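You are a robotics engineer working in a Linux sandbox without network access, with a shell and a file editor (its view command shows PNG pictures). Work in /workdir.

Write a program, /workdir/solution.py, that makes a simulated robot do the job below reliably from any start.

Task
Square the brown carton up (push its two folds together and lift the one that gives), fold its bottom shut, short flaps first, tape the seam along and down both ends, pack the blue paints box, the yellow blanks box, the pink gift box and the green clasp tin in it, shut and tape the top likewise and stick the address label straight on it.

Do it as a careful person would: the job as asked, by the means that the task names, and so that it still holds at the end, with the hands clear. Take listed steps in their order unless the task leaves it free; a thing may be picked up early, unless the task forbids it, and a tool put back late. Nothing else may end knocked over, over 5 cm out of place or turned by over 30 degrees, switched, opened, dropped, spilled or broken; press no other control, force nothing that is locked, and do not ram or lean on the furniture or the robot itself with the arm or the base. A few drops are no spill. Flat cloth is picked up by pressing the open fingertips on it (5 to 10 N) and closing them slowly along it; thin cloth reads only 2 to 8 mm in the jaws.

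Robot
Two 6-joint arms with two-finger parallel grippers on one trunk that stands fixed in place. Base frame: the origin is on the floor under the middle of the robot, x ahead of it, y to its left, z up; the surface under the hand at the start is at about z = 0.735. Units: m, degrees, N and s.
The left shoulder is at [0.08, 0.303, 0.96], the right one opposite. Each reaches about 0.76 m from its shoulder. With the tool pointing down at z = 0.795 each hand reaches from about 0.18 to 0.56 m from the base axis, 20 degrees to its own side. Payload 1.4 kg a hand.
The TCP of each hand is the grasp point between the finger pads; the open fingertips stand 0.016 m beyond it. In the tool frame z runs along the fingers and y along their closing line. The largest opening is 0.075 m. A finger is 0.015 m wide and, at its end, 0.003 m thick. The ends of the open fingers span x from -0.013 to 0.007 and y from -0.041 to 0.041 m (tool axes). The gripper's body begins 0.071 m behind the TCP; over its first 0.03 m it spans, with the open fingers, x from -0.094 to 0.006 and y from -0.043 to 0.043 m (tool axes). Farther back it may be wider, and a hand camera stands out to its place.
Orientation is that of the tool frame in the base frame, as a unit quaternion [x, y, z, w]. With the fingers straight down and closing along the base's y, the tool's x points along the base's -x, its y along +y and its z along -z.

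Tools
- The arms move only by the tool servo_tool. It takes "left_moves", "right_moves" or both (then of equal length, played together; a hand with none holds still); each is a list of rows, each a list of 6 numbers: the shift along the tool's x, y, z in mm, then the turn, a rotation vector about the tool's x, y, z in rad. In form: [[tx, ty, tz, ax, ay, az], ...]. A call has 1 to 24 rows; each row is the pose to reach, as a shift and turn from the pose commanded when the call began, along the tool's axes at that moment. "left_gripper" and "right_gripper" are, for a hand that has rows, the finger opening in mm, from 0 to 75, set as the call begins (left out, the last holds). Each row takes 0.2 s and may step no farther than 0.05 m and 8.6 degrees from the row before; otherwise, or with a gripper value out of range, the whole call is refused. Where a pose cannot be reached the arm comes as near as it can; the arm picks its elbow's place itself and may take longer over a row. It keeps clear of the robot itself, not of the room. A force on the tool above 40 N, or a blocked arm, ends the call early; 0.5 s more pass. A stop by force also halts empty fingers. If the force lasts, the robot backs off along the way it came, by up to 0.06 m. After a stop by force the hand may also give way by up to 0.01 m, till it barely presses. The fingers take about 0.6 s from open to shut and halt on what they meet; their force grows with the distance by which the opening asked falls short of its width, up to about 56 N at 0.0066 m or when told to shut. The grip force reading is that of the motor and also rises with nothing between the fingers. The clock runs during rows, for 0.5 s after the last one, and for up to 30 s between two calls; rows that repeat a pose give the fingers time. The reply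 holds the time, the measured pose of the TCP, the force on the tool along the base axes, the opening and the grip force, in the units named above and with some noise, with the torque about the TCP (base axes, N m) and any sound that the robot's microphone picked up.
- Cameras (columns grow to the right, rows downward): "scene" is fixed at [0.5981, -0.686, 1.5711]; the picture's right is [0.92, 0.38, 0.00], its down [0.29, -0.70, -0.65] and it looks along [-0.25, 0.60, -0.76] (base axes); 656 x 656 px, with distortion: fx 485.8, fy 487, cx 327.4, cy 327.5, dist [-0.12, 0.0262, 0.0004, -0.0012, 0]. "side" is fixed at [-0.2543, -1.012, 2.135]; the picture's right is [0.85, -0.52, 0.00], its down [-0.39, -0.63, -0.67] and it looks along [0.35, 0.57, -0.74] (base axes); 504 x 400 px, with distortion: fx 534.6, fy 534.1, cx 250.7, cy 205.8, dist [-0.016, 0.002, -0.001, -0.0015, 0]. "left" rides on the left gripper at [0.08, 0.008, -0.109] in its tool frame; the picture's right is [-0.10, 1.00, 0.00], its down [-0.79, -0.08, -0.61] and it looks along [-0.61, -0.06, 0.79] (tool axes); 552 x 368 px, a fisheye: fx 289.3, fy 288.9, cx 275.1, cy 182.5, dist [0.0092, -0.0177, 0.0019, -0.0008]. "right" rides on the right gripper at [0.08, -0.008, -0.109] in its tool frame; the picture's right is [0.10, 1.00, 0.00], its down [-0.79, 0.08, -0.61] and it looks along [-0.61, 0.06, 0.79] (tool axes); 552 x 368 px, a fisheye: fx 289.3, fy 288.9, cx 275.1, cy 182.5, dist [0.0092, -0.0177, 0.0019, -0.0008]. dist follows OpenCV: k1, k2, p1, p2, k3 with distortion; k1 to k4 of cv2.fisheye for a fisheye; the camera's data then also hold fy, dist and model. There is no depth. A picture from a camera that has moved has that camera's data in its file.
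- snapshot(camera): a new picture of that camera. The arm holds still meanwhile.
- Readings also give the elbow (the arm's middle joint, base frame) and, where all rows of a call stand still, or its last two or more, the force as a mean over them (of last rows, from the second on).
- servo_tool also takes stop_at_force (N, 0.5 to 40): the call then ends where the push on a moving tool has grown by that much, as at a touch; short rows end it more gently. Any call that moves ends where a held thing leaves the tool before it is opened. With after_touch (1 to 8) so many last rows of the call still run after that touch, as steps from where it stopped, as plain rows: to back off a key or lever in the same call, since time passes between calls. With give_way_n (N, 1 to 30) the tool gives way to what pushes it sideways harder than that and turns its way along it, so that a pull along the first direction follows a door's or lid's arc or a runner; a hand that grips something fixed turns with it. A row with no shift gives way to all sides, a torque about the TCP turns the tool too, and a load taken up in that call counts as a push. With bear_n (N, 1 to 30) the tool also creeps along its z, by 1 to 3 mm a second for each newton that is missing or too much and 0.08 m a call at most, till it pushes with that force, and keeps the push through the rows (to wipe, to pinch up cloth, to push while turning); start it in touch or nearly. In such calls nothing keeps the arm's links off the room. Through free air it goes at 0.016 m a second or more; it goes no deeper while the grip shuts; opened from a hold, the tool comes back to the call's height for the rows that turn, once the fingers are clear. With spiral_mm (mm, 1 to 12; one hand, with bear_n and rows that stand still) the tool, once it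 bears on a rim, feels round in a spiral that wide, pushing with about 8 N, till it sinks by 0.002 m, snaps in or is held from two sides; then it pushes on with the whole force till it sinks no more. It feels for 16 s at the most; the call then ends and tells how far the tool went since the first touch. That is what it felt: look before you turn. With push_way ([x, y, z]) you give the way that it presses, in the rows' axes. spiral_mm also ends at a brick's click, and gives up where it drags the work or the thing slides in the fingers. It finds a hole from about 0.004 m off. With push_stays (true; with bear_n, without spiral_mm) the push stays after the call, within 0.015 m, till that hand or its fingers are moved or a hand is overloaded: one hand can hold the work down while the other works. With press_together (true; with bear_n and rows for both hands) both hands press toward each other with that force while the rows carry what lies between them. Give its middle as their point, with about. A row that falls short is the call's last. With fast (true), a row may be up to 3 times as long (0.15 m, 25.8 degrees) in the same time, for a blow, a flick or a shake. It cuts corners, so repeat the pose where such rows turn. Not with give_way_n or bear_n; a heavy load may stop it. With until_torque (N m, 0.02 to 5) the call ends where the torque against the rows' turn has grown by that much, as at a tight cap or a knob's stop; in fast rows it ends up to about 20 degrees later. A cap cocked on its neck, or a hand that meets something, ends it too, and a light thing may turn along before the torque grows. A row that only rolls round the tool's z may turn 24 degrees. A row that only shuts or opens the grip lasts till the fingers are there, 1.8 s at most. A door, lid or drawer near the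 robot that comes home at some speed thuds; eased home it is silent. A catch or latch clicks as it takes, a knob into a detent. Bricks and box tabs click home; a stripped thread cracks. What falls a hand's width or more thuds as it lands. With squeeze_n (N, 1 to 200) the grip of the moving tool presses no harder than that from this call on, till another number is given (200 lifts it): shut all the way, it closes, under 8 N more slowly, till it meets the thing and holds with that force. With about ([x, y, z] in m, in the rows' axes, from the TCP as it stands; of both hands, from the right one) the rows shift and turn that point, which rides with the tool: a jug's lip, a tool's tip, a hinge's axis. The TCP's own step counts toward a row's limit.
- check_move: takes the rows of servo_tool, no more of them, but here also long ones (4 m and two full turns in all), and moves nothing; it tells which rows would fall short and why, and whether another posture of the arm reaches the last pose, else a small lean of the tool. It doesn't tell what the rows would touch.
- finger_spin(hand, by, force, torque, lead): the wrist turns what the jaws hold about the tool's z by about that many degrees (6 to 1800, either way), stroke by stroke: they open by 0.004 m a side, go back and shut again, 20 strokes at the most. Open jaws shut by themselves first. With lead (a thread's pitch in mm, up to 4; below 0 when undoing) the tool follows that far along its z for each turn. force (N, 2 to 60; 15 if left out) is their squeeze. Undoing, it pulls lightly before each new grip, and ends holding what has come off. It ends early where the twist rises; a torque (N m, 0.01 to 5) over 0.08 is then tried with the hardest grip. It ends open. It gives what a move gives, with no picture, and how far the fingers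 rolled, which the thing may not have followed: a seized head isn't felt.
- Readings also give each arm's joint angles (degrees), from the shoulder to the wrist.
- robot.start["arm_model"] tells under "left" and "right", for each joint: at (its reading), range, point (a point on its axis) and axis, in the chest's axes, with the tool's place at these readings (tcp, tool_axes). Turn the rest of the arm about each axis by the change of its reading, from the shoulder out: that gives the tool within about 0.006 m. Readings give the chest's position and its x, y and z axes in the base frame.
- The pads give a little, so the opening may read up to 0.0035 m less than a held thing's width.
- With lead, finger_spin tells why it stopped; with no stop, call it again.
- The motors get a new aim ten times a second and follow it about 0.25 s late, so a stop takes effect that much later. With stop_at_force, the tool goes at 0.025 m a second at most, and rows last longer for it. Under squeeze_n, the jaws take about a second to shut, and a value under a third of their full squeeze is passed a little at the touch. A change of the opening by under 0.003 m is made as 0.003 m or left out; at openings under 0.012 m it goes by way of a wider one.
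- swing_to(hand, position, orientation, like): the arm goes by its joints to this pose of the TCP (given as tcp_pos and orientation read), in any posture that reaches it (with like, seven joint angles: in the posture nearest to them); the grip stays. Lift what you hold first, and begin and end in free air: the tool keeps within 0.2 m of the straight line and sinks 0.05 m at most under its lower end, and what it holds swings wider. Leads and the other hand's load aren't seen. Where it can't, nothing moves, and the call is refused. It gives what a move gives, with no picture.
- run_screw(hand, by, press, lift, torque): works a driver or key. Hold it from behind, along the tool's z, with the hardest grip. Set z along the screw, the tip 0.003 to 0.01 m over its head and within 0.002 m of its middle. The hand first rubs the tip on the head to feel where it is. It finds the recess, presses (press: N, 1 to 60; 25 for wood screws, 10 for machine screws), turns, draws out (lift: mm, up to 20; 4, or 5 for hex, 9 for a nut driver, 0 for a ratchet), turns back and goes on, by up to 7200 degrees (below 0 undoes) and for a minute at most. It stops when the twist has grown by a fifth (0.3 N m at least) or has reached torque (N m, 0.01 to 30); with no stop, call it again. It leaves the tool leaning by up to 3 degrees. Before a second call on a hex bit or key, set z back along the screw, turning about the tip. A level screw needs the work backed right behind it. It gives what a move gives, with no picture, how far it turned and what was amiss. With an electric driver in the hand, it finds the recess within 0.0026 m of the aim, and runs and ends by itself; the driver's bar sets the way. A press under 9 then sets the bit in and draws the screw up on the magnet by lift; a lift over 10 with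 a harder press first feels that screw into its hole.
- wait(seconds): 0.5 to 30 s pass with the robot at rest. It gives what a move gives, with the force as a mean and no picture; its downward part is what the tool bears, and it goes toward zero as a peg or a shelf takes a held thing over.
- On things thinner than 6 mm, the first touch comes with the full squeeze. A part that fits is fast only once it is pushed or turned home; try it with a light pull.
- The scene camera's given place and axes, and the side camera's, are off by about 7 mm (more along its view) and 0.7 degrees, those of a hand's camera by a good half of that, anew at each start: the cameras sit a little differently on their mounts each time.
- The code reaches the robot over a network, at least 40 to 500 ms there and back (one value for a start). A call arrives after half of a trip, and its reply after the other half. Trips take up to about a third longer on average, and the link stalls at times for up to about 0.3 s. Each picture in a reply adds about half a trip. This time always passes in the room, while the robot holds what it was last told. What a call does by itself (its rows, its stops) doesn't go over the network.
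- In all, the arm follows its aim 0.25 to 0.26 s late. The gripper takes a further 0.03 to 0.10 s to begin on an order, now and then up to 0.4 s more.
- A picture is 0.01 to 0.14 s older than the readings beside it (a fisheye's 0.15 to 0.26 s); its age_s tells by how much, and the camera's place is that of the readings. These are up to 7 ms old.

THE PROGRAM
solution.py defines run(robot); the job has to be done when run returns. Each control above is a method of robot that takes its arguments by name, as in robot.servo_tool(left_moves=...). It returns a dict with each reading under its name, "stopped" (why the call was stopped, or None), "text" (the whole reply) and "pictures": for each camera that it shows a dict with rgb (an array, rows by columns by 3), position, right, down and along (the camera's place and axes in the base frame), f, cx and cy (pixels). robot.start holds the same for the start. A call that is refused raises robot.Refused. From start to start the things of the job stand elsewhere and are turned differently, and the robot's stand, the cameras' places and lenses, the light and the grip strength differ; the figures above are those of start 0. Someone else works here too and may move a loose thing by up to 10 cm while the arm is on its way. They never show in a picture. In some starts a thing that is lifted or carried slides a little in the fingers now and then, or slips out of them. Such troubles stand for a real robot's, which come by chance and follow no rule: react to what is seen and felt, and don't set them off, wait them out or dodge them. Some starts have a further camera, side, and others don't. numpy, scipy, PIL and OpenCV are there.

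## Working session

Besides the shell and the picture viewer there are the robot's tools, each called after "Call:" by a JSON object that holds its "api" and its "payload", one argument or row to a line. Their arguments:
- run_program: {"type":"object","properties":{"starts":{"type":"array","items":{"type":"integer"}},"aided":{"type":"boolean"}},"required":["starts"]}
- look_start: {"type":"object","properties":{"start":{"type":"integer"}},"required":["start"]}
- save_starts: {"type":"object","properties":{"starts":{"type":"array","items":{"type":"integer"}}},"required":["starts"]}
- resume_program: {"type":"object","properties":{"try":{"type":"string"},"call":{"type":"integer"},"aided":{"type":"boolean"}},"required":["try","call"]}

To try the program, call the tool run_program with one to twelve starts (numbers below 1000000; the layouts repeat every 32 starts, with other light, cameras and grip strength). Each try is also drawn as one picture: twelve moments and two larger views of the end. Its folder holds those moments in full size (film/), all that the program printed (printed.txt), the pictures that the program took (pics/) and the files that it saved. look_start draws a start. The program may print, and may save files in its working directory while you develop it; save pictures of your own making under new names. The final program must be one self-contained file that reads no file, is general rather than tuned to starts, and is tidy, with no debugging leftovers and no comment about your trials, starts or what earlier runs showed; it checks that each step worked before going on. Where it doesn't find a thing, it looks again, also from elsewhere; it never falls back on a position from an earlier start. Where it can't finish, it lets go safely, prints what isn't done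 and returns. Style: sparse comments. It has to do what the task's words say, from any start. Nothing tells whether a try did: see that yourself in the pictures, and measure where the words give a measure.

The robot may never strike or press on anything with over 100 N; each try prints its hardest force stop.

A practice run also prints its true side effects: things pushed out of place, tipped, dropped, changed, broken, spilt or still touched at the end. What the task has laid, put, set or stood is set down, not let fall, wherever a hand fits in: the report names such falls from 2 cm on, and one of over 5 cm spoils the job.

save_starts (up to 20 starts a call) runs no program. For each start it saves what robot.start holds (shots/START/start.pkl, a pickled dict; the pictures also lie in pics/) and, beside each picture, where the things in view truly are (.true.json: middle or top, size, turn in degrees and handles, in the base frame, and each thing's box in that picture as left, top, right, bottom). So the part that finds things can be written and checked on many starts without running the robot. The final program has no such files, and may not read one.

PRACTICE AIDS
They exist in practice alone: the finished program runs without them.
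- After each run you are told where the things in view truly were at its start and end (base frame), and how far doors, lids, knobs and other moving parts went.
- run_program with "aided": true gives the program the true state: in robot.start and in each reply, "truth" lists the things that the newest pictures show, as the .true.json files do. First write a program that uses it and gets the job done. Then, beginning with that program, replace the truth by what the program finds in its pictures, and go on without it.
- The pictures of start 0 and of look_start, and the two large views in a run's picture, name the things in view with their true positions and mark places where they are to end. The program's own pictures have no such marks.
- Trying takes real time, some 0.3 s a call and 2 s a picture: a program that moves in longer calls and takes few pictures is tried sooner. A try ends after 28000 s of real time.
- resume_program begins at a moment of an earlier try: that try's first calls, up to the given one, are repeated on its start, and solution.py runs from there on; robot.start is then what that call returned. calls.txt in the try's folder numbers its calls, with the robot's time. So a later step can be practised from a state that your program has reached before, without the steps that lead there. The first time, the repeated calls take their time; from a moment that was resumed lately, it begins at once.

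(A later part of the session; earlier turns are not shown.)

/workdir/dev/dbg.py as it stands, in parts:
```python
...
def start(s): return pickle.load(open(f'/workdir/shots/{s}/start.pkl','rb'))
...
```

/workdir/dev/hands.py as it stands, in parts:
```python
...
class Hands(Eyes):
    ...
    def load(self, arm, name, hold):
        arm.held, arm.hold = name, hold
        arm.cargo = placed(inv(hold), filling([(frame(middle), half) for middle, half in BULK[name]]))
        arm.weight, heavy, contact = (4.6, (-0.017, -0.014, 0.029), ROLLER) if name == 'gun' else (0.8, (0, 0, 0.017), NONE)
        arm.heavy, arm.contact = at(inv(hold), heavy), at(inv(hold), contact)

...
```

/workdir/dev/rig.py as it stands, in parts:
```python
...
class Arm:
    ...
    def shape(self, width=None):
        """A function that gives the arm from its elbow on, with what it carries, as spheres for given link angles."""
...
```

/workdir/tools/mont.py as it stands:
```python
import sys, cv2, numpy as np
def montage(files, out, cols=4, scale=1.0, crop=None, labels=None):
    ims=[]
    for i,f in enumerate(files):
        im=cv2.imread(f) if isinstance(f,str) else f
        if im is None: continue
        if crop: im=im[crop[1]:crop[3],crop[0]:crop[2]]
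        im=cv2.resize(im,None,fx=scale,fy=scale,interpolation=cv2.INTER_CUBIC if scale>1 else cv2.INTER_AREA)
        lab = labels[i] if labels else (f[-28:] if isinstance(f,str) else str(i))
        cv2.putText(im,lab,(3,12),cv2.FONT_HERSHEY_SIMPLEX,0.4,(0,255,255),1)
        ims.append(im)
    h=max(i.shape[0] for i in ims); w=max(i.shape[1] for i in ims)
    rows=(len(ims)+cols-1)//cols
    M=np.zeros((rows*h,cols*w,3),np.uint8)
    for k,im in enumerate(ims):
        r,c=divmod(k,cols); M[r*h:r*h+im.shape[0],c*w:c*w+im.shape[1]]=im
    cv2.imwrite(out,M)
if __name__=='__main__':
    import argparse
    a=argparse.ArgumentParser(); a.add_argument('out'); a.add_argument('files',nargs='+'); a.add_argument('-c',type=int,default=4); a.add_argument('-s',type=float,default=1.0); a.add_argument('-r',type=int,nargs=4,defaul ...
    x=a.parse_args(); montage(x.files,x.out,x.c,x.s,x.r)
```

```bash
cd /workdir; cat dev/work.py dev/harness.py dev/geo.py
```

```text
from seal import *

FLOOR = 0.0085
# For each turn of the carton about its seam, the height of its middle.
POSTURES = {180: 0.127, -90: 0.077, 90: 0.077, 0: 0.053}
# Where each of the goods enters the carton and where it ends: x, x, y, z, and its tilt away from the wall.
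STOWAGE = {'blue': (-0.035, -0.058, 0.037, FLOOR, 15), 'yellow': (-0.04, -0.062, -0.037, FLOOR, -15),
           'pink': (-0.04, -0.06, -0.03, FLOOR + GOODS['yellow'][2], -8), 'green': (0.025, 0.024, 0.028, FLOOR, 6)}
LABEL_PINCH, LABEL_SIDE = 0.046, -0.029
ON_CARTON = frame((0, LABEL_SIDE, TOP), rz(180))
LABEL = Shape([('white', [(*p, 0) for p in oblong(-0.057, 0.057, -0.038, 0.038)])])


def on_end(pivot, yaw, arm, gap):
    """One corner of the shut fingertips against an end wall, so that the carton can swing about it."""
    R = rz(yaw + 90 - 90 * arm.side)
    return tip(pivot + R[:, 0] * (END + 0.003 + gap), R @ rx(-30 * arm.side) @ down(180, 40, -120 * arm.side))


class Job(Sealing):
    """Turning the carton over, packing and labelling it."""

    def see_posture(self):
        """How the carton with its shut bottom is turned about its seam, and its place."""
        x = np.r_[self.box[:2, 3], heading(self.box[:3, 0]), 0, OPEN]
        self.stand_aside(filling(self.space['carton'])[:, :3], self.arms)
        pic, fits = self.look('scene'), []
        for roll, high in POSTURES.items():
            shape = carton_shape(lambda x, T=frame(high * UP, rx(roll)): planar(x) @ T, SHUT)
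            fit = Fit([pic], shape, seek([pic], shape, x, 0.08, range(-24, 25, 8)), (0.03, 0.03, 10, 0, 4, 4, 4, 4), (9, 6, 4, 3, 2.5))
            fits.append((fit.count * fit.support, roll, fit, shape))
        _, roll, fit, shape = max(fits, key=lambda f: f[0])
        say('postures', [(f[1], round(f[0])) for f in fits]); self.robot.judge_carton(pic, shape, fit)  #dbg
        if fit.support < 0.6:
            raise Failure('the carton is not as it should be')
        self.place_carton(planar(fit.x) @ frame(POSTURES[roll] * UP, rx(roll)), fit.x[4:], SHUT)
        return roll, fit.x[:3]

    def swing(self, pivot, high, low, yaw):
        """Hang the carton between two fingertips at a pivot, let it swing round and set it down on the bench."""
        def clasp(p, yaw, gap=0.0):
            return {arm: on_end(p, yaw, arm, gap) for arm in self.arms}

        def squeeze(yaw, force):
            return {arm: -arm.side * force * rz(yaw)[:, 0] for arm in self.arms}

        now, spot = heading(self.box[:3, 0]), self.bench[:3, 3]
        self.travel(clasp(pivot, now, 0.022), {arm: 0 for arm in self.arms})
        self.settle(*self.arms)
        self.move(clasp(pivot, now), step=0.006, push=squeeze(now, 1))
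        self.bear(squeeze(now, 6))
        self.tell('clasp', *self.arms)  #dbg
        self.space['carton'] = [(frame(spot + 0.09 * UP, rz(yaw)), (0.112, 0.13, 0.09))]
        self.move(clasp(spot + (high - 0.03) * UP, 98), step=0.012, push=squeeze(98, 6))
        self.move(clasp(spot + high * UP, 98), step=0.008)
        self.move(clasp(spot + high * UP, yaw), rows=8, push=squeeze(yaw, 6))
        self.tell('hung', *self.arms)  #dbg
        self.move(clasp(spot + low * UP, yaw), step=0.009)
        self.tell('down', *self.arms)  #dbg
        self.bear(squeeze(yaw, 0))
        self.move(clasp(spot + low * UP, yaw, 0.022))
        self.box = frame(spot, rz(yaw))

    def turn_upright(self):
        for _ in range(6):
            roll, x = self.see_posture()
            if roll == 0:
                return
            if roll == 180:
                self.swing(at(planar(x), (0, 0.05, 0.121)), 0.205, 0.128, 98)
            else:
                self.swing(at(planar(x), (0, -0.032 * np.sign(roll), 0.075)), 0.14, 0.084, SEAM)
        raise Failure('the carton does not turn over')

    def fetch(self, name):
        """Take one of the goods as it has to be held for packing, moving it first if that cannot be done where it is."""
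        for _ in range(4):
            self.check_on(name)
            hold = self.packing_hold(name, self.seen[name])
            if hold is not None:
                return self.take(self.packer(name), name, hold)
            if not self.restage(name, self.turning):
                self.slide(name, self.turning)
        raise Failure(f'the {WORDS[name]} cannot be taken')

    def lies_inside(self, name):
        """Whether the packing hand's camera shows one of the goods in the carton, from where it is or from above."""
        arm = self.packer(name)
        points = at(self.box, grid(np.arange(-0.105, 0.106, 0.005), np.arange(-0.07, 0.071, 0.005)))
        for again in (False, True):
            pic = self.peer(arm, self.box[:3, 3]) if again else self.look(arm.name)
            if pic:
                match, blue = (from_above([pic], tint, points)[0].astype(np.float32) for tint in (name, 'blue'))
                if name == 'yellow':
                    match *= 1 - cv2.dilate(blue, np.ones((5, 5)))
                say('  inside', name, match.sum())  #dbg
                if match.sum() > 16:
                    return True
        return False

    def stow(self, name):
        arm = self.packer(name)
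        if not arm.held:
            if name not in self.space and self.lies_inside(name):
                return
            self.find_again(name)
            self.fetch(name)
        F, (entry, x, y, z, tilt) = up(self.see_carton(loose=4), TABLE - self.box[2, 3]), STOWAGE[name]
        facing = heading(-arm.hold[:3, 0])
        hold = frame(R=rz(90 + 90 * arm.side - facing + wrap(facing, 180) * (name != 'green'))) @ arm.hold

        def pose(x, y, z, share=1.0):
            return F @ frame((x, y, z), rx(tilt * share)) @ hold

        z += 0.025 * abs(np.sin(np.radians(tilt)))
        way = [arm.within(pose(entry, 0, 0.215, 0), 6), arm.within(pose(entry, 0.6 * y, 0.137, 0.6), 4), arm.within(pose(x + 0.002, y, 0.097), 2)]
        self.travel({arm: way[0]})
        self.settle(arm)
        self.move({arm: way[1:]}, step=0.015)
        self.settle(arm)
        self.tell('in', arm)  #dbg
        self.move({arm: [pose(x + 0.002, y, z + 0.01), pose(x, y, z - 0.002)]}, step=0.011)
        self.tell('set', arm)  #dbg
        if arm.lag[2] > 0.017 or np.hypot(*arm.lag[:2]) > 0.025:
            self.move({arm: way[::-1]}, step=0.02)
            raise Failure(f'the {WORDS[name]} does not go in')
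        self.unload(arm)
        self.grip(arm, arm.width + 0.011, rows=3)
        self.move({arm: [pose(x + 0.002, y, z + 0.03), *way[::-1]]}, step=0.02)
        self.tell('out', arm)  #dbg
        if not self.lies_inside(name):
            raise Failure(f'the {WORDS[name]} is not in the carton')

    def pack(self):
        self.attempt(self.set_straight, SEAM)
        for name in STOWAGE:
            self.stand_aside(filling(self.space['carton'])[:, :3], [self.other(self.packer(name))])
            self.attempt(self.stow, name, tries=4)
            self.checkpoint(name)  #dbg

    def return_gun(self):
        if self.gun_home is not None:
            self.attempt(self.relay_gun, self.gun_home, self.by_handle)
            self.gun_home = None

    def peel_label(self):
        """Pinch the label's free end and lift it off the feeder; gives the hold."""
        L = self.L
        self.check_on('label')
        pic = self.peer(L, vec(*self.seen['label'][:2], TABLE + LABEL_HIGH))
        if pic and not self.note_down('label', self.refit('label', [pic], self.seen['label'], 0.025), 0.5, 0.3):
            self.search('label')
        A, roomy = planar(self.seen['label'], TABLE + LABEL_HIGH), self.roomy(L, 0.026, ('label',))
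        holds = [tip((-LABEL_PINCH, 0, 0), down(yaw, lean, -90)) for lean in (65, 72, 57, 50) for yaw in (0, 12, -12, 24, -24)]
        hold = next((h for h in holds if all(roomy(A @ h @ frame((0, 0, -back)), 3, 0.01) for back in (0, 0.05))), holds[0])
        self.travel({L: A @ hold @ frame((0, 0, -0.05))}, {L: 0.026})
        self.move({L: A @ hold @ frame((0, 0, -0.025))}, step=0.015)
        self.settle(L)
        self.move({L: [A @ hold, up(A @ hold, -0.022 * hold[2, 2])]}, step=0.008, rows=2)
        self.grip(L, 0, rows=6)
        self.tell(('label', L.width), L)  #dbg
        self.move({L: up(A @ hold, 0.025)}, step=0.006)
        self.move({L: L.within(up(A @ hold @ frame((0, 0, -0.02)), 0.07))}, step=0.012)
        self.travel({L: up(self.box @ ON_CARTON @ hold, 0.08)})
        white, shown = from_above([self.look('scene')], 'white', at(A, grid(np.linspace(-0.045, 0.045, 7), np.linspace(-0.028, 0.028, 5))))
        say('  feeder', white.mean(), shown.mean())  #dbg
        if white.sum() > 0.6 * max(shown.sum(), 8):
            raise Failure('the label is still on the feeder')
        return hold

    def stick_label(self):
        L, R = self.arms
        self.attempt(self.set_straight, SEAM)
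        hold = self.attempt(self.peel_label)
        self.checkpoint('peeled')  #dbg
        B = self.box
        A = B @ ON_CARTON

        def dab(x, high=0.0):
            return R.within(B @ tip((x, LABEL_SIDE, TOP + high), down(0, 35)))

        self.settle(L)
        self.move({L: [up(A @ hold, 0.04), up(A @ hold, 0.006)]}, step=0.008)
        self.travel({R: dab(-0.04, 0.04)}, {R: 0.036})
        for x in (-0.04, -0.005):
            self.move({R: [dab(x, 0.015), dab(x)]}, step=0.01, push={R: NONE})
            self.bear({R: -6 * UP})
        self.grip(L, 0.008, rows=3)
        self.move({L: shifted(L.goal, 0.05 * B[:3, 0])}, step=0.008)
        self.move({L: L.within(shifted(L.goal, 0.04 * B[:3, 0] + 0.055 * UP))})
        self.stand_aside(at(B, TOP * UP)[None], [L])
        self.move({R: up(R.goal, 0.012)}, rows=2, push={R: NONE})
        for width, xs in ((0.056, (0.02, 0.046, -0.02, -0.046)), (0.016, (-0.046, -0.015, 0.015, 0.046))):
            self.rub_down([B @ frame((x, LABEL_SIDE, TOP)) for x in xs], width)
        self.stand_aside(at(B, TOP * UP)[None], [R])
        self.see_label()

    def see_label(self):
        """Make sure that the label lies on the carton, and straight."""
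        B = self.see_carton()
        pic, shape = self.look('scene'), LABEL.posed(lambda x: planar(x, B[2, 3] + TOP))
        x = seek([pic], shape, np.r_[(B @ ON_CARTON)[:2, 3], heading(B[:3, 0])], 0.03, range(-16, 17, 4))
        fit = Fit([pic], shape, x, (0.02, 0.02, 10))
        say('  label', at(inv(B), (*fit.x[:2], 0))[:2], wrap(fit.x[2] - heading(B[:3, 0]), 180), fit.support, fit.count, fit.shown)  #dbg
        if fit.support < 0.5 or abs(wrap(fit.x[2] - heading(B[:3, 0]), 180)) > 8:
            raise Failure('the label is not straight on the carton')

    def stand_bottom_up(self):
        self.attempt(self.drag_flat)
        self.attempt(self.square_up, tries=4)

    def steps(self):
        return (('finding the things', lambda: self.attempt(self.get_bearings)),
                ('making room', self.clear_table),
                ('squaring the carton', self.stand_bottom_up),
                ('shutting and taping the bottom', lambda: self.seal(False)),
                ('turning the carton upright', lambda: self.attempt(self.turn_upright)),
                ('packing', self.pack),
                ('shutting and taping the top', lambda: self.seal(True)),
                ('putting the tape gun back', self.return_gun),
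                ('labelling', self.stick_label))

    def give_up(self):
        """Put down what is held, return the tape gun and draw the hands back, as far as that can be done."""
        def put_back(arm):
            if arm.held in GOODS:
                self.put(arm, self.seen[arm.held])

        def draw_back():
            self.stand_aside(vec(0.45, 0, TABLE)[None], self.arms)

        self.withdraw(self.arms)
        for step, *args in ((put_back, self.L), (put_back, self.R), (self.park_gun,), (self.return_gun,), (draw_back,)):
            with contextlib.suppress(Failure):
                self.attempt(step, *args, tries=1)


def run(robot):
    robot = Spy(robot)  #dbg
    job = Job(robot)
    steps = job.steps()
    for k, (what, step) in enumerate(steps):
        say('#####', what, robot.n)  #dbg
        try:
            step()
        except (Failure, ValueError, robot.Refused) as trouble:
            say('FAILED', what, trouble, traceback.format_exc())  #dbg
            print(f'Stopped because {trouble}. Not done: ' + '; '.join(what for what, _ in steps[k:]) + '.')
            job.give_up()
            return
        keep(job, what)  #dbg
    print('The carton is packed, sealed and labelled.')
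import pickle, os, sys, time, traceback
import numpy as np
np.set_printoptions(precision=3,suppress=True,linewidth=200)
_log=None
def say(*a):
    global _log
    if _log is None: _log=open('log.txt','w')
    print(*a,file=_log,flush=True)
class Spy:
    """Counts calls, logs replies and keeps the newest truth."""
    def __init__(s,robot,n=0):
        s._r=robot; s.peeking=0; s.start=robot.start; s.Refused=robot.Refused; s.n=n; s.truth={}; s.log=[]; s._take(robot.start)
    def _take(s,r):
        for t in r.get('truth') or []: s.truth[t['name']]=dict(t,n=s.n)
    def __getattr__(s,name):
        if name.startswith('__'): raise AttributeError(name)
        f=getattr(s._r,name)
        def g(**k):
            r=f(**k); s.n+=1; s._take(r); s.last=r
            extra=[l for l in r['text'].split('\n') if not l.startswith(('clock','left_','right_','chest','left joints','right joints','stops so far','stopped in row'))]
            if name!='snapshot' and (extra or r.get('stopped')): say('  [%d]'%s.n,name,r.get('stopped'),extra)
            return r
        return g
    def saw(s,c,pic):
        import cv2
        os.makedirs('snaps',exist_ok=True); p=s.last['pictures'][c]
        pickle.dump(({k:v for k,v in p.items() if k!='rgb'},pic.T,pic.blind.astype(np.float32),pic.cast,s.last.get('truth')),open(f'snaps/{s.n:04d}_{c}.pkl','wb')); cv2.imwrite(f'snaps/{s.n:04d}_{c}.png',p['rgb'][:,:,::-1])
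    def judge(s,name,fit):
        import vt
        x=vt.true_x(s.truth,name); d=None if x is None else np.r_[(fit.x-x)[:2]*1000,vt.wrap((fit.x-x)[2],vt.SIGNS[name][3] or 1e-9)].round(1)
        say(s.n,'saw',name,fit.x,'%.2f/%d'%(fit.support,fit.count),'err',d)
    def peek(s):
        if not getattr(s,'peeking',0): return ''
        s.snapshot(camera='scene'); return s.carton()
    def gun(s,arm,B):
        if not getattr(s,'peeking',0): return ''
        import seal as M
        s.snapshot(camera='scene'); t=s.truth.get('red tape gun')
        if not t or t['n']!=s.n or not t.get('handles'): return s.carton()
        G=arm.pose@M.inv(arm.hold); c=M.vec(*t['centre']); d=M.unit(M.vec(*t['handles'][0])-c); m=G[:3,:3]@M.unit(M.vec(-.093,-.018,0))
        T=M.frame(c,M.Rot.from_rotvec(np.cross(m,d)).as_matrix()@G[:3,:3]); a=s.truth.get('brown carton')
        Bt=B
        if a and a['n']==s.n:
            c=min((M.vec(*a['centre'])+M.rz(a['yaw'])@M.vec(0,k,0) for k in (.075,-.075)),key=lambda c:np.linalg.norm(c-B[:3,3])); h=M.heading(B[:3,0])
            Bt=M.frame(c,M.rz(h+M.wrap(a['yaw']-h,180)))
        X=(M.inv(Bt)@T)[:3,0]
        return 'TRUE %s tilt %.0f'%(((M.at(M.inv(Bt)@T,(.142,-.05,0))-(0,0,.053))*1000).round(0),np.degrees(np.arctan2(-X[2],-X[0])))
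    def judge_carton(s,pic,shape,fit):
        import vt,cv2
        im=vt.show(pic,shape,fit.x); os.makedirs('fits',exist_ok=True)
        cv2.imwrite(f'fits/{s.n:04d}.jpg',vt.crop(im,pic,shape.corners(fit.x).reshape(-1,3).mean(0),130))
        say(s.n,'carton',fit.x[:2],fit.x[2:].round(0),'%.2f/%d shown %.2f'%(fit.support,fit.count,fit.shown),'|',s.carton())
    def __getstate__(s): return {}
    def __setstate__(s,d): pass
    def carton(s):
        o=[]
        for k,t in s.truth.items():
            if 'carton' in k and t['n']>=s.n-2:
                k=k.replace('brown carton','').strip()
                if 'now' in t: abs(t['now'])>2.5 and o.append(''.join(w[0] for w in k.split())+('k' if k.startswith('back') else '')+'=%g'%t['now'])
                elif not k: o.append('C%s y%g t%g'%(t['centre'],t['yaw'],t['tilt']))
                else: pass
        return ' '.join(sorted(o))
def keep(g,tag=''):
    os.makedirs('ck',exist_ok=True); pickle.dump(g,open(f'ck/{g.robot.n}.pkl','wb')); say(f'== checkpoint {g.robot.n} {tag}')
def again(robot,run,n):
    g=pickle.load(open(f'/workdir/runs/{run}/ck/{n}.pkl','rb')); g.robot=Spy(robot,n)
    import rig
    if not hasattr(g,'space'): g.space=rig.Space()
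    if type(robot).__name__=='Dry': robot.adopt(g,run,n)
    return g
def guarded(f):
    def run(robot):
        t=time.time(); trace()
        try: f(robot)
        except Exception: say(traceback.format_exc()); print('EXC',traceback.format_exc()[-600 if type(robot).__name__=='Dry' else -90:])
        say('real time',round(time.time()-t))
    return run

def trace():
    import rig
    plain=rig.Rig.send; f=open('trace.txt','w')
    def send(g,orders,jaws=None,**k):
        n=g.robot.n; aims={a:a.aim.copy() for a in orders}; plain(g,orders,jaws,**k); ok=1
        who=[x.name for x in traceback.extract_stack()[-6:-1] if x.name not in('run','<module>','<genexpr>','<lambda>')]
        for a in orders: print(n+1,g.robot.n,'/'.join(who[-3:]),a.name[0],len(orders[a]),'ok' if ok else 'STOP','q',aims[a].round(0),'dq',(a.link(a.motor,a.way)-aims[a]).round(1),'push',a.push.round(1),'P',a.pressing.round(1),'F',a.force,'w',a.width,file=f,flush=True)
        return ok
    rig.Rig.send=send
import math
import numpy as np
import cv2
from scipy.spatial.transform import Rotation as Rot


def vec(*a):
    return np.array(a, float)


def unit(v):
    return np.asarray(v, float) / np.linalg.norm(v)


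def frame(p=(0, 0, 0), R=None):
    T = np.eye(4)
    T[:3, 3] = p
    if R is not None:
        T[:3, :3] = R
    return T


def turn(axis, deg):
    return cv2.Rodrigues(unit(axis) * np.radians(deg))[0]


def rx(deg):
    c, s = math.cos(math.radians(deg)), math.sin(math.radians(deg))
    return np.array([(1, 0, 0), (0, c, -s), (0, s, c)])


def ry(deg):
    c, s = math.cos(math.radians(deg)), math.sin(math.radians(deg))
    return np.array([(c, 0, s), (0, 1, 0), (-s, 0, c)])


def rz(deg):
    c, s = math.cos(math.radians(deg)), math.sin(math.radians(deg))
    return np.array([(c, -s, 0), (s, c, 0), (0, 0, 1)])


def inv(T):
    return frame(-T[:3, :3].T @ T[:3, 3], T[:3, :3].T)


def at(T, p):
    return np.asarray(p, float) @ T[:3, :3].T + T[:3, 3]


def rotvec(R):
    return Rot.from_matrix(R).as_rotvec()


def twist(x):
    return frame(x[:3], cv2.Rodrigues(np.array(x[3:6], float))[0])


def shifted(T, d):
    return frame(T[:3, 3] + d, T[:3, :3])


def blend(A, B, s):
    w = rotvec(A[:3, :3].T @ B[:3, :3])
    return frame(A[:3, 3] * (1 - s) + B[:3, 3] * s, A[:3, :3] @ Rot.from_rotvec(w * s).as_matrix())


def apart(A, B):
    return np.linalg.norm(A[:3, 3] - B[:3, 3]), np.degrees(np.linalg.norm(rotvec(A[:3, :3].T @ B[:3, :3])))


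def wrap(deg, period=360):
    return (deg + period / 2) % period - period / 2


def heading(v):
    return np.degrees(np.arctan2(v[1], v[0]))


DOWN = np.diag([-1.0, 1.0, -1.0])


def down(yaw=0, pitch=0, roll=0):
    """Fingers down, leaned forward by pitch towards the heading yaw, then rolled."""
    return rz(yaw) @ ry(-pitch) @ DOWN @ rz(roll)


class View:
    """One picture with its lens and pose."""

    def __init__(self, pic):
        self.rgb = np.ascontiguousarray(pic['rgb'])
        axes = np.column_stack([pic['right'], pic['down'], pic['along']])
        self.T = frame(pic['position'], Rot.from_matrix(axes).as_matrix())
        self.f = vec(pic['f'], pic.get('fy', pic['f']))
        self.c = vec(pic['cx'], pic['cy'])
        self.k = np.array(pic.get('dist', np.zeros(5)), float)
        self.fisheye = pic.get('model') == 'fisheye'
        self.h, self.w = self.rgb.shape[:2]

    def lens(self, P):
        k = self.k
        if self.fisheye:
            r = np.hypot(P[..., 0], P[..., 1]) + 1e-12
            t = np.arctan2(r, P[..., 2])
            u = np.minimum(t, 1.4) ** 2
            s = t * (1 + u * (k[0] + u * (k[1] + u * (k[2] + u * k[3])))) / r
            return P[..., :2] * s[..., None] * self.f + self.c
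        z = np.maximum(P[..., 2], 1e-3)
        x, y = P[..., 0] / z, P[..., 1] / z
        u = np.minimum(x * x + y * y, 1.5)
        s = 1 + u * (k[0] + u * (k[1] + u * k[4]))
        xd = x * s + 2 * k[2] * x * y + k[3] * (u + 2 * x * x)
        yd = y * s + k[2] * (u + 2 * y * y) + 2 * k[3] * x * y
        return np.stack([xd, yd], -1) * self.f + self.c

    def pixel(self, P, T=None):
        return self.lens(at(inv(self.T if T is None else T), P))

    def local_ray(self, uv):
        uv = np.asarray(uv, float)
        m = (uv - self.c) / self.f
        for _ in range(12):
            if self.fisheye:
                t = np.linalg.norm(m, axis=-1, keepdims=True) + 1e-12
                d = np.concatenate([m * np.sin(t) / t, np.cos(t)], -1)
            else:
                d = np.concatenate([m, np.ones_like(m[..., :1])], -1)
            m = m + (uv - self.lens(d)) / self.f
        return d / np.linalg.norm(d, axis=-1, keepdims=True)

    def ray(self, uv):
        return self.local_ray(uv) @ self.T[:3, :3].T

    def ground(self, uv, z):
        d = self.ray(uv)
        return self.T[:3, 3] + d * ((z - self.T[2, 3]) / np.minimum(d[..., 2], -1e-3))[..., None]
```

Call:
{"api": "save_starts", "payload": {
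  "starts": [200,201,202,203,204,205,206,207,208,209,210,211,212,213,214,215,216,217,218,219]
}}

```text
shots/200: start.pkl, pics/000_scene.true.json, pics/000_right.true.json, pics/000_left.true.json, pics/000_side.true.json
shots/201: start.pkl, pics/000_scene.true.json, pics/000_right.true.json, pics/000_left.true.json, pics/000_side.true.json
shots/202: start.pkl, pics/000_scene.true.json, pics/000_right.true.json, pics/000_left.true.json, pics/000_side.true.json
shots/203: start.pkl, pics/000_scene.true.json, pics/000_right.true.json, pics/000_left.true.json, pics/000_side.true.json
shots/204: start.pkl, pics/000_scene.true.json, pics/000_right.true.json, pics/000_left.true.json, pics/000_side.true.json
shots/205: start.pkl, pics/000_scene.true.json, pics/000_right.true.json, pics/000_left.true.json, pics/000_side.true.json
shots/206: start.pkl, pics/000_scene.true.json, pics/000_right.true.json, pics/000_left.true.json, pics/000_side.true.json
shots/207: start.pkl, pics/000_scene.true.json, pics/000_right.true.json, pics/000_left.true.json, pics/000_side.true.json
shots/208: start.pkl, pics/000_scene.true.json, pics/000_right.true.json, pics/000_left.true.json, pics/000_side.true.json
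shots/209: start.pkl, pics/000_scene.true.json, pics/000_right.true.json, pics/000_left.true.json, pics/000_side.true.json
shots/210: start.pkl, pics/000_scene.true.json, pics/000_right.true.json, pics/000_left.true.json, pics/000_side.true.json
shots/211: start.pkl, pics/000_scene.true.json, pics/000_right.true.json, pics/000_left.true.json, pics/000_side.true.json
shots/212: start.pkl, pics/000_scene.true.json, pics/000_right.true.json, pics/000_left.true.json, pics/000_side.true.json
shots/213: start.pkl, pics/000_scene.true.json, pics/000_right.true.json, pics/000_left.true.json, pics/000_side.true.json
shots/214: start.pkl, pics/000_scene.true.json, pics/000_right.true.json, pics/000_left.true.json, pics/000_side.true.json
shots/215: start.pkl, pics/000_scene.true.json, pics/000_right.true.json, pics/000_left.true.json, pics/000_side.true.json
shots/216: start.pkl, pics/000_scene.true.json, pics/000_right.true.json, pics/000_left.true.json, pics/000_side.true.json
shots/217: start.pkl, pics/000_scene.true.json, pics/000_right.true.json, pics/000_left.true.json, pics/000_side.true.json
shots/218: start.pkl, pics/000_scene.true.json, pics/000_right.true.json, pics/000_left.true.json, pics/000_side.true.json
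shots/219: start.pkl, pics/000_scene.true.json, pics/000_right.true.json, pics/000_left.true.json, pics/000_side.true.json
```

```bash
cd /workdir; cat dev/vt.py; cat tools/snap.py; ls tools; ls shots | wc -l
```

```text
"""offline vision helpers"""
from eyes import *
from dbg import start,truth,canvas,dots,mont,text,line
import pickle,time
np.set_printoptions(precision=3,suppress=True,linewidth=200)
def blind(st,own=None,cal=None):
    out=[]
    for n,s in (('left',1),('right',-1)):
        a=Arm(n,s,st)
        if n==own: out.append(placed(a.read,hand_balls(a.width)[:30])+(0,0,0,.002)); continue
        P=forward(s,a.aim)[1]
        out+= [a.shape()(a.aim)+(0,0,0,.018),np.c_[np.linspace(P[0],P[2],8),np.full(8,.05)]]
    out.append(np.c_[grid((-.04,.05),np.linspace(-.36,.36,13),.92).reshape(-1,3),np.full(26,.075)]); out.append(np.array([(0,0,z,.05) for z in np.arange(1,1.7,.05)]))
    return np.vstack(out)
def pic(st,c): return Picture(st['pictures'][c],View(st['pictures'][c]).T,blind(st,c))
def show(p,shape,x,im=None,s=2,col=None):
    im=canvas(p,s) if im is None else im
    e=Outline(p,shape,x)
    if len(e.P):
        off,ok=e.measure(2.5)
        dots(im,e.uv[ok],col or (0,255,0),s); dots(im,e.uv[~ok],(0,0,255),s)
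    return im
def crop(im,p,P,r,s=2):
    u,v=(p.pixel(np.array(P,float))*s).astype(int); r=int(r*s)
    return cv2.getRectSubPix(im,(2*r,2*r),(float(u),float(v)))
NAMES={'blue':'blue paints box','yellow':'yellow blanks box','pink':'pink gift box','green':'green clasp tin','gun':'red tape gun','label':'address label'}
def true_x(T,k):
    if k=='flat':
        t=T.get('brown carton back wall')
        if not t: return None
        a=vec(*t['axis']); c=vec(*t['centre'])+.075*np.cross(a,(0,0,1)); return vec(c[0],c[1],heading(-a))
    t=T.get(NAMES[k])
    if t and k=='gun': return vec(*(vec(*t['centre'])+rz(t['yaw'])@vec(.037,.0094,0))[:2],t['yaw'])
    return None if not t else vec(*t['centre'][:2],t['yaw']+90*(k=='label'))
def true_pic(st,c,T):
    p=pic(st,c); faces=[]
    for k in ('blue','yellow','pink','green','flat','label'):
        x=true_x(T,k)
        if x is not None:
            S=SHAPES[k]; n=1 if k=='label' else 99
            faces+=list(zip(S.tints[:n],S.corners(x)[:n]))
    S=Shape(faces); M=frame((.45,.1,TABLE))
    D=lambda x:M@frame((x[0],x[1],x[3]),rz(x[2])@rx(x[4])@ry(x[5]))@inv(M)
    S=S.posed(D); x=seek([p],S,np.zeros(6),.04,(-1.5,0,1.5)); f=Fit([p],S,x,(.03,.03,2,.015,1,1),(8,6,4,3,2.5,2.5))
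    p.T=inv(D(f.x))@p.T; p.fit=f
    return p
"""offline: a Job whose look() replays a saved picture"""
import sys,os,glob; sys.path.insert(0,'/workdir/dev'); os.makedirs('/tmp/dry',exist_ok=True); os.chdir('/tmp/dry')
from vt import *
from work import *
import harness
def load(run,n):
    f=glob.glob(f'/workdir/runs/{run}/snaps/{n:04d}_*.pkl')[0]; d,T,blind,cast,truth=pickle.load(open(f,'rb'))
    d=dict(d,rgb=cv2.imread(f[:-3]+'png')[:,:,::-1]); p=Picture(d,T,blind.astype(float),cast); p.truth=truth; return p
class Mute:
    n=0
    def __getattr__(s,k): return lambda *a,**b:''
def job(run,ck,pic=None):
    g=pickle.load(open(f'/workdir/runs/{run}/ck/{ck}.pkl','rb')); g.robot=Mute(); g.stand_aside=lambda *a:None
    if pic is not None: g.look=lambda name:pic
    return g
harness._log=sys.stdout
build.py
dry.py
ed.py
last.sh
layouts.py
lg.sh
log.sh
maps.py
mont.py
oracle_more.py
plan_test.py
rect.py
show.sh
snap.py
st.sh
tru.py
52
```

Call:
{"api": "save_starts", "payload": {
  "starts": [220,221,222,223,224,225,226,227,228,229,230,231,102,6,38,70,134,166]
}}

```text
shots/220: start.pkl, pics/000_scene.true.json, pics/000_right.true.json, pics/000_left.true.json, pics/000_side.true.json
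shots/221: start.pkl, pics/000_scene.true.json, pics/000_right.true.json, pics/000_left.true.json, pics/000_side.true.json
shots/222: start.pkl, pics/000_scene.true.json, pics/000_right.true.json, pics/000_left.true.json, pics/000_side.true.json
shots/223: start.pkl, pics/000_scene.true.json, pics/000_right.true.json, pics/000_left.true.json, pics/000_side.true.json
shots/224: start.pkl, pics/000_scene.true.json, pics/000_right.true.json, pics/000_left.true.json, pics/000_side.true.json
shots/225: start.pkl, pics/000_scene.true.json, pics/000_right.true.json, pics/000_left.true.json, pics/000_side.true.json
shots/226: start.pkl, pics/000_scene.true.json, pics/000_right.true.json, pics/000_left.true.json, pics/000_side.true.json
shots/227: start.pkl, pics/000_scene.true.json, pics/000_right.true.json, pics/000_left.true.json, pics/000_side.true.json
shots/228: start.pkl, pics/000_scene.true.json, pics/000_right.true.json, pics/000_left.true.json, pics/000_side.true.json
shots/229: start.pkl, pics/000_scene.true.json, pics/000_right.true.json, pics/000_left.true.json, pics/000_side.true.json
shots/230: start.pkl, pics/000_scene.true.json, pics/000_right.true.json, pics/000_left.true.json, pics/000_side.true.json
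shots/231: start.pkl, pics/000_scene.true.json, pics/000_right.true.json, pics/000_left.true.json, pics/000_side.true.json
shots/102: start.pkl, pics/000_scene.true.json, pics/000_right.true.json, pics/000_left.true.json, pics/000_side.true.json
shots/6: start.pkl, pics/000_scene.true.json, pics/000_right.true.json, pics/000_left.true.json, pics/000_side.true.json
shots/38: start.pkl, pics/000_scene.true.json, pics/000_right.true.json, pics/000_left.true.json, pics/000_side.true.json
shots/70: start.pkl, pics/000_scene.true.json, pics/000_right.true.json, pics/000_left.true.json, pics/000_side.true.json
shots/134: start.pkl, pics/000_scene.true.json, pics/000_right.true.json, pics/000_left.true.json, pics/000_side.true.json
shots/166: start.pkl, pics/000_scene.true.json, pics/000_right.true.json, pics/000_left.true.json, pics/000_side.true.json
```

```bash
cd /workdir; cat > /tmp/cams.py <<'E'
import pickle,glob,numpy as np
np.set_printoptions(precision=2,suppress=True,linewidth=200)
rows=[]
for f in glob.glob('shots/*/start.pkl'):
    n=int(f.split('/')[1]); st=pickle.load(open(f,'rb')); P=st['pictures']
    rows.append((n%32,n,np.array(P['scene']['position']),P['scene']['f'],P['scene']['rgb'].shape[:2],(np.array(P['side']['position']),round(P['side']['f']),P['side']['rgb'].shape[:2]) if 'side' in P else None))
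for r in sorted(rows,key=lambda r:r[:2]): print(r[0],r[1],r[2],round(r[3]),r[4],*(r[5] or ('-',)))
E
python3 /tmp/cams.py
```

```text
0 0 [ 0.6  -0.69  1.57] 486 (656, 656) [-0.25 -1.01  2.13] 535 (400, 504)
0 224 [ 0.76 -0.45  1.72] 464 (656, 656) [-0.25 -0.9   1.6 ] 535 (400, 504)
1 1 [-0.01 -0.95  1.56] 771 (656, 656) [ 0.76 -0.59  1.58] 418 (400, 504)
1 225 [0.11 0.56 1.71] 506 (656, 656) [ 0.16 -0.64  1.45] 491 (400, 504)
2 2 [ 0.58 -0.55  1.71] 488 (656, 656) [-0.63 -0.84  1.98] 535 (400, 504)
2 226 [ 0.45 -0.74  1.56] 513 (656, 656) [ 0.15 -0.93  1.05] 463 (400, 504)
3 3 [ 0.09 -0.89  1.42] 603 (656, 656) [ 0.77 -0.91  1.94] 535 (400, 504)
3 227 [ 0.05 -0.92  1.91] 771 (656, 656) [ 0.76 -0.94  1.91] 535 (400, 504)
4 4 [ 0.28 -0.46  1.71] 555 (656, 656) [0.14 0.56 1.71] 329 (400, 504)
4 228 [ 0.31 -0.48  1.7 ] 598 (656, 656) [0.99 0.54 1.7 ] 346 (400, 504)
5 5 [-0.02 -0.78  1.45] 646 (656, 656) [-0.35 -1.32  1.85] 535 (400, 504)
5 229 [ 0.68 -0.78  1.54] 472 (656, 656) [-0.42 -0.82  2.25] 535 (400, 504)
6 6 [ 0.36 -0.69  1.61] 570 (656, 656) [-0.2  -1.05  2.12] 535 (400, 504)
6 38 [ 0.89 -0.84  1.87] 739 (656, 656) [-0.85 -1.39  2.06] 535 (400, 504)
6 70 [ 0.2  -0.6   1.62] 545 (656, 656) [ 0.91 -1.15  2.15] 535 (400, 504)
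6 102 [-0.52 -0.64  1.57] 662 (656, 656) [ 0.26 -1.15  1.57] 535 (400, 504)
6 134 [ 0.53 -0.67  1.64] 542 (656, 656) [0.17 0.2  1.87] 416 (400, 504)
6 166 [ 0.19 -0.56  1.68] 553 (656, 656) [ 0.78 -0.81  1.94] 489 (400, 504)
6 230 [ 0.64 -0.69  1.6 ] 542 (656, 656) [-0.8  -0.76  1.75] 535 (400, 504)
7 7 [ 0.21 -0.38  1.74] 735 (656, 656) [ 0.75 -0.61  1.48] 396 (400, 504)
7 231 [ 0.11 -0.52  1.59] 643 (656, 656) [ 0.78 -0.79  1.82] 535 (400, 504)
8 8 [ 0.13 -0.75  1.55] 656 (656, 656) [ 0.78 -0.98  1.86] 535 (400, 504)
8 200 [ 0.18 -0.79  1.53] 644 (656, 656) [-0.04 -1.34  1.99] 535 (400, 504)
9 9 [ 0.81 -0.66  1.45] 471 (656, 656) [-0.64 -1.54  2.14] 535 (400, 504)
9 201 [0.82 0.49 1.59] 502 (656, 656) [ 0.05 -0.78  1.38] 461 (400, 504)
10 10 [ 0.8  -0.45  1.7 ] 494 (656, 656) [-0.3  -1.21  1.89] 535 (400, 504)
10 202 [ 0.72 -0.71  1.5 ] 488 (656, 656) [ 0.08 -0.74  1.43] 466 (400, 504)
11 11 [ 0.26 -0.79  1.55] 565 (656, 656) [ 0.2  -1.34  2.05] 535 (400, 504)
11 203 [ 0.28 -0.89  1.43] 575 (656, 656) [ 0.25 -1.3   2.1 ] 535 (400, 504)
12 12 [ 0.51 -0.71  1.5 ] 526 (656, 656) [ 0.15 -0.12  1.86] 471 (400, 504)
12 204 [ 0.22 -0.68  1.53] 622 (656, 656) [ 0.81 -0.58  1.53] 407 (400, 504)
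13 13 [ 0.66 -0.66  1.64] 463 (656, 656) [0.01 0.04 2.22] 532 (400, 504)
13 205 [ 0.72 -0.55  1.71] 463 (656, 656) [ 0.21 -0.96  1.21] 446 (400, 504)
14 14 [ 0.17 -0.78  1.55] 609 (656, 656) [ 0.77 -0.75  1.55] 379 (400, 504)
14 206 [ 0.82 -1.25  2.13] 771 (656, 656) [-0.07 -0.99  1.74] 535 (400, 504)
15 15 [ 0.28 -0.63  1.69] 582 (656, 656) [ 0.96 -0.81  1.94] 535 (400, 504)
15 207 [ 0.33 -0.61  1.71] 584 (656, 656) [ 0.19 -1.1   2.27] 535 (400, 504)
16 16 [ 0.13 -0.99  1.78] 771 (656, 656) [ 0.81 -0.84  1.86] 535 (400, 504)
16 208 [ 0.59 -0.73  1.56] 570 (656, 656) [-0.05 -0.9   1.8 ] 535 (400, 504)
17 17 [ 0.18 -0.69  1.59] 635 (656, 656) [-0.04 -1.21  2.09] 535 (400, 504)
17 209 [ 0.17 -1.04  1.73] 771 (656, 656) [ 0.88 -0.7   1.52] 376 (400, 504)
18 18 [ 0.4  -0.85  1.61] 596 (656, 656) [-0.22 -1.28  2.02] 535 (400, 504)
18 210 [0.05 0.33 1.73] 487 (656, 656) [ 0.6  -1.26  1.65] 535 (400, 504)
19 19 [ 0.78 -0.64  1.64] 530 (656, 656) [ 0.04 -0.66  1.64] 522 (400, 504)
19 211 [ 0.88 -0.49  1.68] 500 (656, 656) [-0.57 -1.27  1.76] 535 (400, 504)
20 20 [-0.14 -1.49  1.75] 771 (656, 656) [ 0.77 -0.84  1.94] 535 (400, 504)
20 212 [ 0.09 -0.8   1.5 ] 623 (656, 656) [-0.15 -1.41  1.88] 535 (400, 504)
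21 21 [ 0.85 -0.75  1.59] 466 (656, 656) [-0.39 -1.21  1.91] 535 (400, 504)
21 213 [ 0.03 -0.72  1.52] 632 (656, 656) [ 0.67 -1.47  1.99] 535 (400, 504)
22 22 [-0.   -0.5   1.68] 569 (656, 656) [ 0.79 -0.6   1.65] 385 (400, 504)
22 214 [ 0.32 -0.79  1.52] 517 (656, 656) [-0.34 -1.29  1.82] 535 (400, 504)
23 23 [-0.02 -1.09  1.6 ] 771 (656, 656) [ 0.42 -0.68  1.67] 430 (400, 504)
23 215 [ 0.58 -0.67  1.66] 481 (656, 656) [0.25 0.07 1.93] 420 (400, 504)
24 24 [ 0.1  -1.06  1.56] 771 (656, 656) [ 0.81 -0.62  1.46] 399 (400, 504)
24 216 [ 0.09 -1.04  1.59] 771 (656, 656) [0.7  0.56 1.73] 336 (400, 504)
25 25 [ 0.1  -0.55  1.68] 584 (656, 656) [-0.12 -0.99  2.25] 535 (400, 504)
25 217 [ 0.81 -0.68  1.48] 485 (656, 656) [ 0.21 -0.08  1.91] 337 (400, 504)
26 26 [ 0.81 -1.04  2.19] 771 (656, 656) [ 0.08 -0.65  1.53] 474 (400, 504)
26 218 [ 0.79 -0.61  1.53] 500 (656, 656) [-0.38 -1.04  2.01] 535 (400, 504)
27 27 [ 0.75 -0.47  1.67] 475 (656, 656) [ 0.24 -0.78  1.39] 478 (400, 504)
27 219 [ 0.01 -0.5   1.61] 607 (656, 656) [-0.2  -0.79  2.28] 535 (400, 504)
28 28 [ 0.81 -0.59  1.57] 490 (656, 656) [-0.22 -0.97  2.2 ] 535 (400, 504)
28 220 [ 0.12 -0.71  1.51] 662 (656, 656) [ 0.82 -0.95  1.73] 535 (400, 504)
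29 29 [0.85 0.57 1.54] 530 (656, 656) [ 0.18 -0.51  1.54] 437 (400, 504)
29 221 [ 0.6  -0.56  1.49] 509 (656, 656) [0.11 0.33 2.1 ] 535 (400, 504)
30 30 [ 0.25 -0.54  1.7 ] 580 (656, 656) [ 0.95 -0.91  1.75] 535 (400, 504)
30 222 [ 0.35 -0.68  1.59] 550 (656, 656) [ 0.93 -0.55  1.59] 387 (400, 504)
31 31 [ 0.36 -0.85  1.46] 638 (656, 656) [ 0.85 -0.49  1.72] 418 (400, 504)
31 223 [-0.2  -1.32  1.82] 771 (656, 656) [ 0.42 -0.72  1.59] 398 (400, 504)
```

```bash
cd /workdir; cp -r dev old/dev6; cat tools/ed.py; cat tools/dry.py; cat tools/oracle_more.py; cat tools/st.sh; cat tools/lg.sh; grep -n "scene" dev/{eyes,hands,setup,seal,work}.py | cut -c1-170
```

```text
import re,sys
def sub(path,old,new,count=1):
    p='/workdir/dev/'+path; s=open(p).read()
    assert s.count(old)>=1, (path,old)
    assert count!=1 or s.count(old)==1, ('many',path,old)
    open(p,'w').write(s.replace(old,new))
def redef(path,name,new):
    """replace a method (4-space indent) or function by name"""
    p='/workdir/dev/'+path; s=open(p).read()
    ind='    ' if re.search(r'^    def %s\('%name,s,re.M) else ''
    m=re.search(r'^%sdef %s\(.*?(?=^\n+(?:%s(?:def |@)|class |def |[A-Z#])|\Z)'%(ind,name,ind),s,re.M|re.S)
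    assert m,name
    open(p,'w').write(s[:m.start()]+new.strip('\n')+'\n'+s[m.end():])
"""kinematic dry run with ideal tracking and an oracle for the eyes: dry.py module Class 'statements' [layouts]"""
import sys,os,importlib; sys.path.insert(0,'/workdir/dev'); os.makedirs('/tmp/dry',exist_ok=True); os.chdir('/tmp/dry')
from vt import *
import harness,traceback
M=importlib.import_module(sys.argv[1]); globals().update({k:v for k,v in vars(M).items() if not k.startswith('__')})
LAY=pickle.load(open('/workdir/dev/layouts.pkl','rb'))
class Dry:
    class Refused(Exception): pass
    def __init__(s,n): s.start=start(n); s.n=0; s.rows=0; s.w={}; s.low={}
    def reading(s):
        r=dict(stopped=None,text='heard: rip, snap')
        for a in s.g.arms:
            q=a.aim; T=forward(a.side,q)[0]; n=a.name
            r.update({n+'_tcp_pos':T[:3,3],n+'_orientation':Rot.from_matrix(T[:3,:3]).as_quat(),n+'_joint angles':[-a.side*q[0],q[1],0,q[2],q[3],90+a.side*q[4],-a.side*q[5]],n+'_grip_width':s.w.get(n,.07),n+'_ft_force':(0,0,0)})
        return r
    def servo_tool(s,**k):
        s.n+=1; s.rows+=2.5+max(len(k.get(n+'_moves',())) for n in ('left','right'))
        who='/'.join([x.name for x in traceback.extract_stack() if x.name not in ('<module>','attempt','send','move','travel','settle','bear','grip','servo_tool','call','<genexpr>','<listcomp>')][-1:])
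        for a in s.g.arms:
            if a.name+'_gripper' in k: s.w[a.name]=max(k[a.name+'_gripper']/1000,s.g.expect)
            if a.name+'_moves' in k:
                b=a.balls(); fixed=[x for n in ('wall','board','label') for x in s.g.space[n]]
                for what,gap,lim in (('fixed',clearance(fixed,b),0.004),('trunk',clearance(Space().boxes(),b),-.012),('arm',arm_gap(b,s.g.other(a).balls()),-.01),('room',a.room(a.goal)/1000,-.001)):
                    if gap<lim: key=f'{who}:{a.name[0]}:{what}'; s.low[key]=min(s.low.get(key,1),round(gap*1000))
        return s.reading()
    def wait(s,**k): return s.reading()
    def peek(s): return ''
    def gun(s,*a): return ''
class Oracle(getattr(M,sys.argv[2])):
    expect=.002
    def look(s,name): return None
    def refit(s,name,pics,x,shift): return x
    def note_down(s,name,x,*a): return True
    def search(s,*a): pass
    def check_on(s,*a): pass
    def withdraw(s,arms): s.robot.low['FAIL '+' '.join(traceback.format_exc().split('\n')[-2].split()[1:])+'@'+'/'.join(f.name for f in traceback.extract_tb(sys.exc_info()[2])[1:3])]=1
    def take(s,arm,name,hold):
        s.expect=M.GRIP_WIDTH[name]-.001
        try: super().take(arm,name,hold)
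        finally: s.expect=.002
    def watch(s,shape,x,*a,**k): return np.array(x,float)
    def see_tube(s):
        x=np.r_[s.seen['flat'],0,M.OPEN]; s.space['flat']=carton_bulk(tube(x),OPEN,OPEN); s.stand_aside(filling(s.space['flat'])[:,:3],s.arms); return x
    def __getattr__(s,n): raise AttributeError(n)
exec(open('/workdir/tools/oracle_more.py').read())
for n in map(int,sys.argv[4:]) if sys.argv[4:] else range(32):
    d=Dry(n); g=d.g=Oracle(d); seen,space,g.near,g.right,g.left=LAY[n]; g.seen=dict(seen); g.space.update(space); t=time.time(); err=''
    for a in g.arms: a.error=a.error*0; a.aim=vec(0,-12,101,78,0,0)
    for a in g.arms: a.note(d.reading()); a.rebase()
    try: exec(sys.argv[3])
    except Exception: err=traceback.format_exc()[-(700 if sys.argv[4:] else 0):] if sys.argv[4:] else 'EXC '+traceback.format_exc().split('\n')[-2]+'@'+'/'.join(f.name for f in traceback.extract_tb(sys.exc_info()[2])[2:5])
    print(n,'%ds/%ds'%(d.rows*.2,time.time()-t),*[f'{k}={v}' for k,v in d.low.items()],err,flush=True)
def _tube(s):
    x=np.r_[s.seen['flat'],0 if getattr(s.__dict__.get('robot'),'raised',0) else -88,M.OPEN]; s.robot.raised=1
    s.space['flat']=carton_bulk(tube(x),OPEN,OPEN); s.stand_aside(filling(s.space['flat'])[:,:3],s.arms); return x
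Oracle.see_tube=_tube
def _flaps(s):
    s.stand_aside(filling(s.space['carton'])[:,:3],s.arms); return s.box
Oracle.see_flaps=_flaps
def _posture(s):
    k=s.robot.__dict__.setdefault('posture',[180,-90,0]); roll=k.pop(0); x=np.r_[s.box[:2,3],heading(s.box[:3,0])]
    if roll==-90: x[:2]+=(rz(x[2])@vec(0,-.006,0))[:2]
    s.stand_aside(filling(s.space['carton'])[:,:3],s.arms)
    s.place_carton(planar(x)@frame(M.POSTURES[roll]*UP,rx(roll)),OPEN,SHUT); return roll,x
Oracle.see_posture=_posture
Oracle.push_folds=lambda s,C:s.bear({a:-2*UP for a in s.arms})
Arm.pressing=property(lambda a:a.push*2)
_plain=Oracle.peer
Arm.touch=property(lambda a:at(a.pose,a.contact)+(a.push*(1,1,0)*.004 if a.held=='gun' and np.linalg.norm(a.push)>3 else 0))
Oracle.taped=lambda s,stop:True
Oracle.see_label=lambda s:None
Dry.swing_to=lambda s,**k:s.reading()
Oracle.lies_inside=lambda s,n:True
M.from_above=lambda *a:(np.zeros(1),np.ones(1))
#!/bin/bash
for d in /workdir/runs/${1}*/; do echo "== $(basename $d)"; grep "^!!\|FAILED\|real time\|^STOP\|  label\|  feeder\|  not \|leant\|^slide" $d/log.txt | cut -c1-${2:-150} | uniq -c | head -${3:-16}; grep "  inside" $d/log.txt | awk '{printf "%s %d ",$2,$3}'; grep -E "^[0-9]+ carton" $d/log.txt | grep -m1 -oE "\[ *-?[0-9]+\. +-?[0-9]+\. +0\. +0\. +0\. +0\.\]" >/dev/null; echo; done
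#!/bin/bash
# lg.sh RUN [from-pattern] [width]
f=$(ls -d /workdir/runs/${1}*/ | head -1)log.txt
sed -n "/${2:-.}/,\$p" $f | grep -v "^  File\|^    \|^$\|^Traceback\|^rig.Fail\|^During" | sed -E 's/ (bwk|lw|rw|lbf|rbf)=[0-9.]+//g; s/np.float64//g; s/  +/ /g; s/\. / /g; s/\.\]/]/g; s/\[ /[/g; s/ t90//' | awk '/out of reach/{if(++k>2)next} !/out of reach/{k=0} {print}' | cut -c1-${3:-190} | head -${4:-90}
dev/eyes.py:39:        self.scene, self.askew = View(pictures['scene']).T, np.zeros(6)
dev/eyes.py:56:            T = self.scene @ twist(self.askew * MM_DEG)
dev/eyes.py:68:                hidden = behind(self.scene[:3, 3], points, balls).mean()
dev/eyes.py:143:            return dict(zip(('left', 'right', 'scene'), np.split(means + z[3:] * spreads, [len(ERROR_MEAN), 2 * len(ERROR_MEAN)])))
dev/eyes.py:151:                    T = self.scene @ twist(e[name] * MM_DEG)
dev/eyes.py:220:        """Find a thing with the scene camera, else with the hands' from one place after another."""
dev/eyes.py:221:        fit = self.find(name, [pic or self.look('scene')])
dev/eyes.py:233:                if self.note_down(name, self.find(name, [self.look('scene')]), 0.72 if name in GOODS else 0.55):
dev/eyes.py:244:        sightings = self.sighting('scene')
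dev/eyes.py:255:        if any(sum(s[0] == name for s in sightings) < least for name, least in (('scene', 1), ('left', 3), ('right', 3))):
dev/eyes.py:258:        pic = self.look('scene')
dev/setup.py:105:        """Look for a thing anew if the scene camera shows that it is no longer where it was."""
dev/setup.py:106:        pic = self.look('scene')
dev/setup.py:113:        pic = self.look('scene')
dev/setup.py:190:        """The carton's shape as the scene camera sees it, if need be with the free hands drawn aside."""
dev/setup.py:194:            pic = self.look('scene')
dev/setup.py:205:        pic, shape = self.look('scene'), carton_shape(tube, OPEN)
dev/seal.py:287:        """Whether the scene camera shows tape over the seam as far as x = stop, and down the right end if that faces it."""
dev/seal.py:288:        pic, across = self.look('scene'), (-0.058, 0.058, -0.006, 0.006)
dev/seal.py:317:        pic, high, fits = self.look('scene'), self.box[2, 3], []
dev/work.py:27:        pic, fits = self.look('scene'), []
dev/work.py:165:        white, shown = from_above([self.look('scene')], 'white', at(A, grid(np.linspace(-0.045, 0.045, 7), np.linspace(-0.028, 0.028, 5))))
dev/work.py:201:        pic, shape = self.look('scene'), LABEL.posed(lambda x: planar(x, B[2, 3] + TOP))
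```

```bash
cd /workdir; ls runs/072_start104 runs/072_start105; python3 tools/mont.py /tmp/m.png shots/102/pics/000_scene.png shots/102/pics/000_side.png shots/225/pics/000_scene.png shots/225/pics/000_side.png shots/38/pics/000_side.png shots/226/pics/000_side.png -c 3 -s 0.8
```

```text
runs/072_start104:
calls.txt
ck
film
film.png
fits
log.txt
pics
printed.txt
snaps
solution.py
trace.txt

runs/072_start105:
calls.txt
ck
film
film.png
fits
log.txt
pics
printed.txt
snaps
solution.py
trace.txt
```

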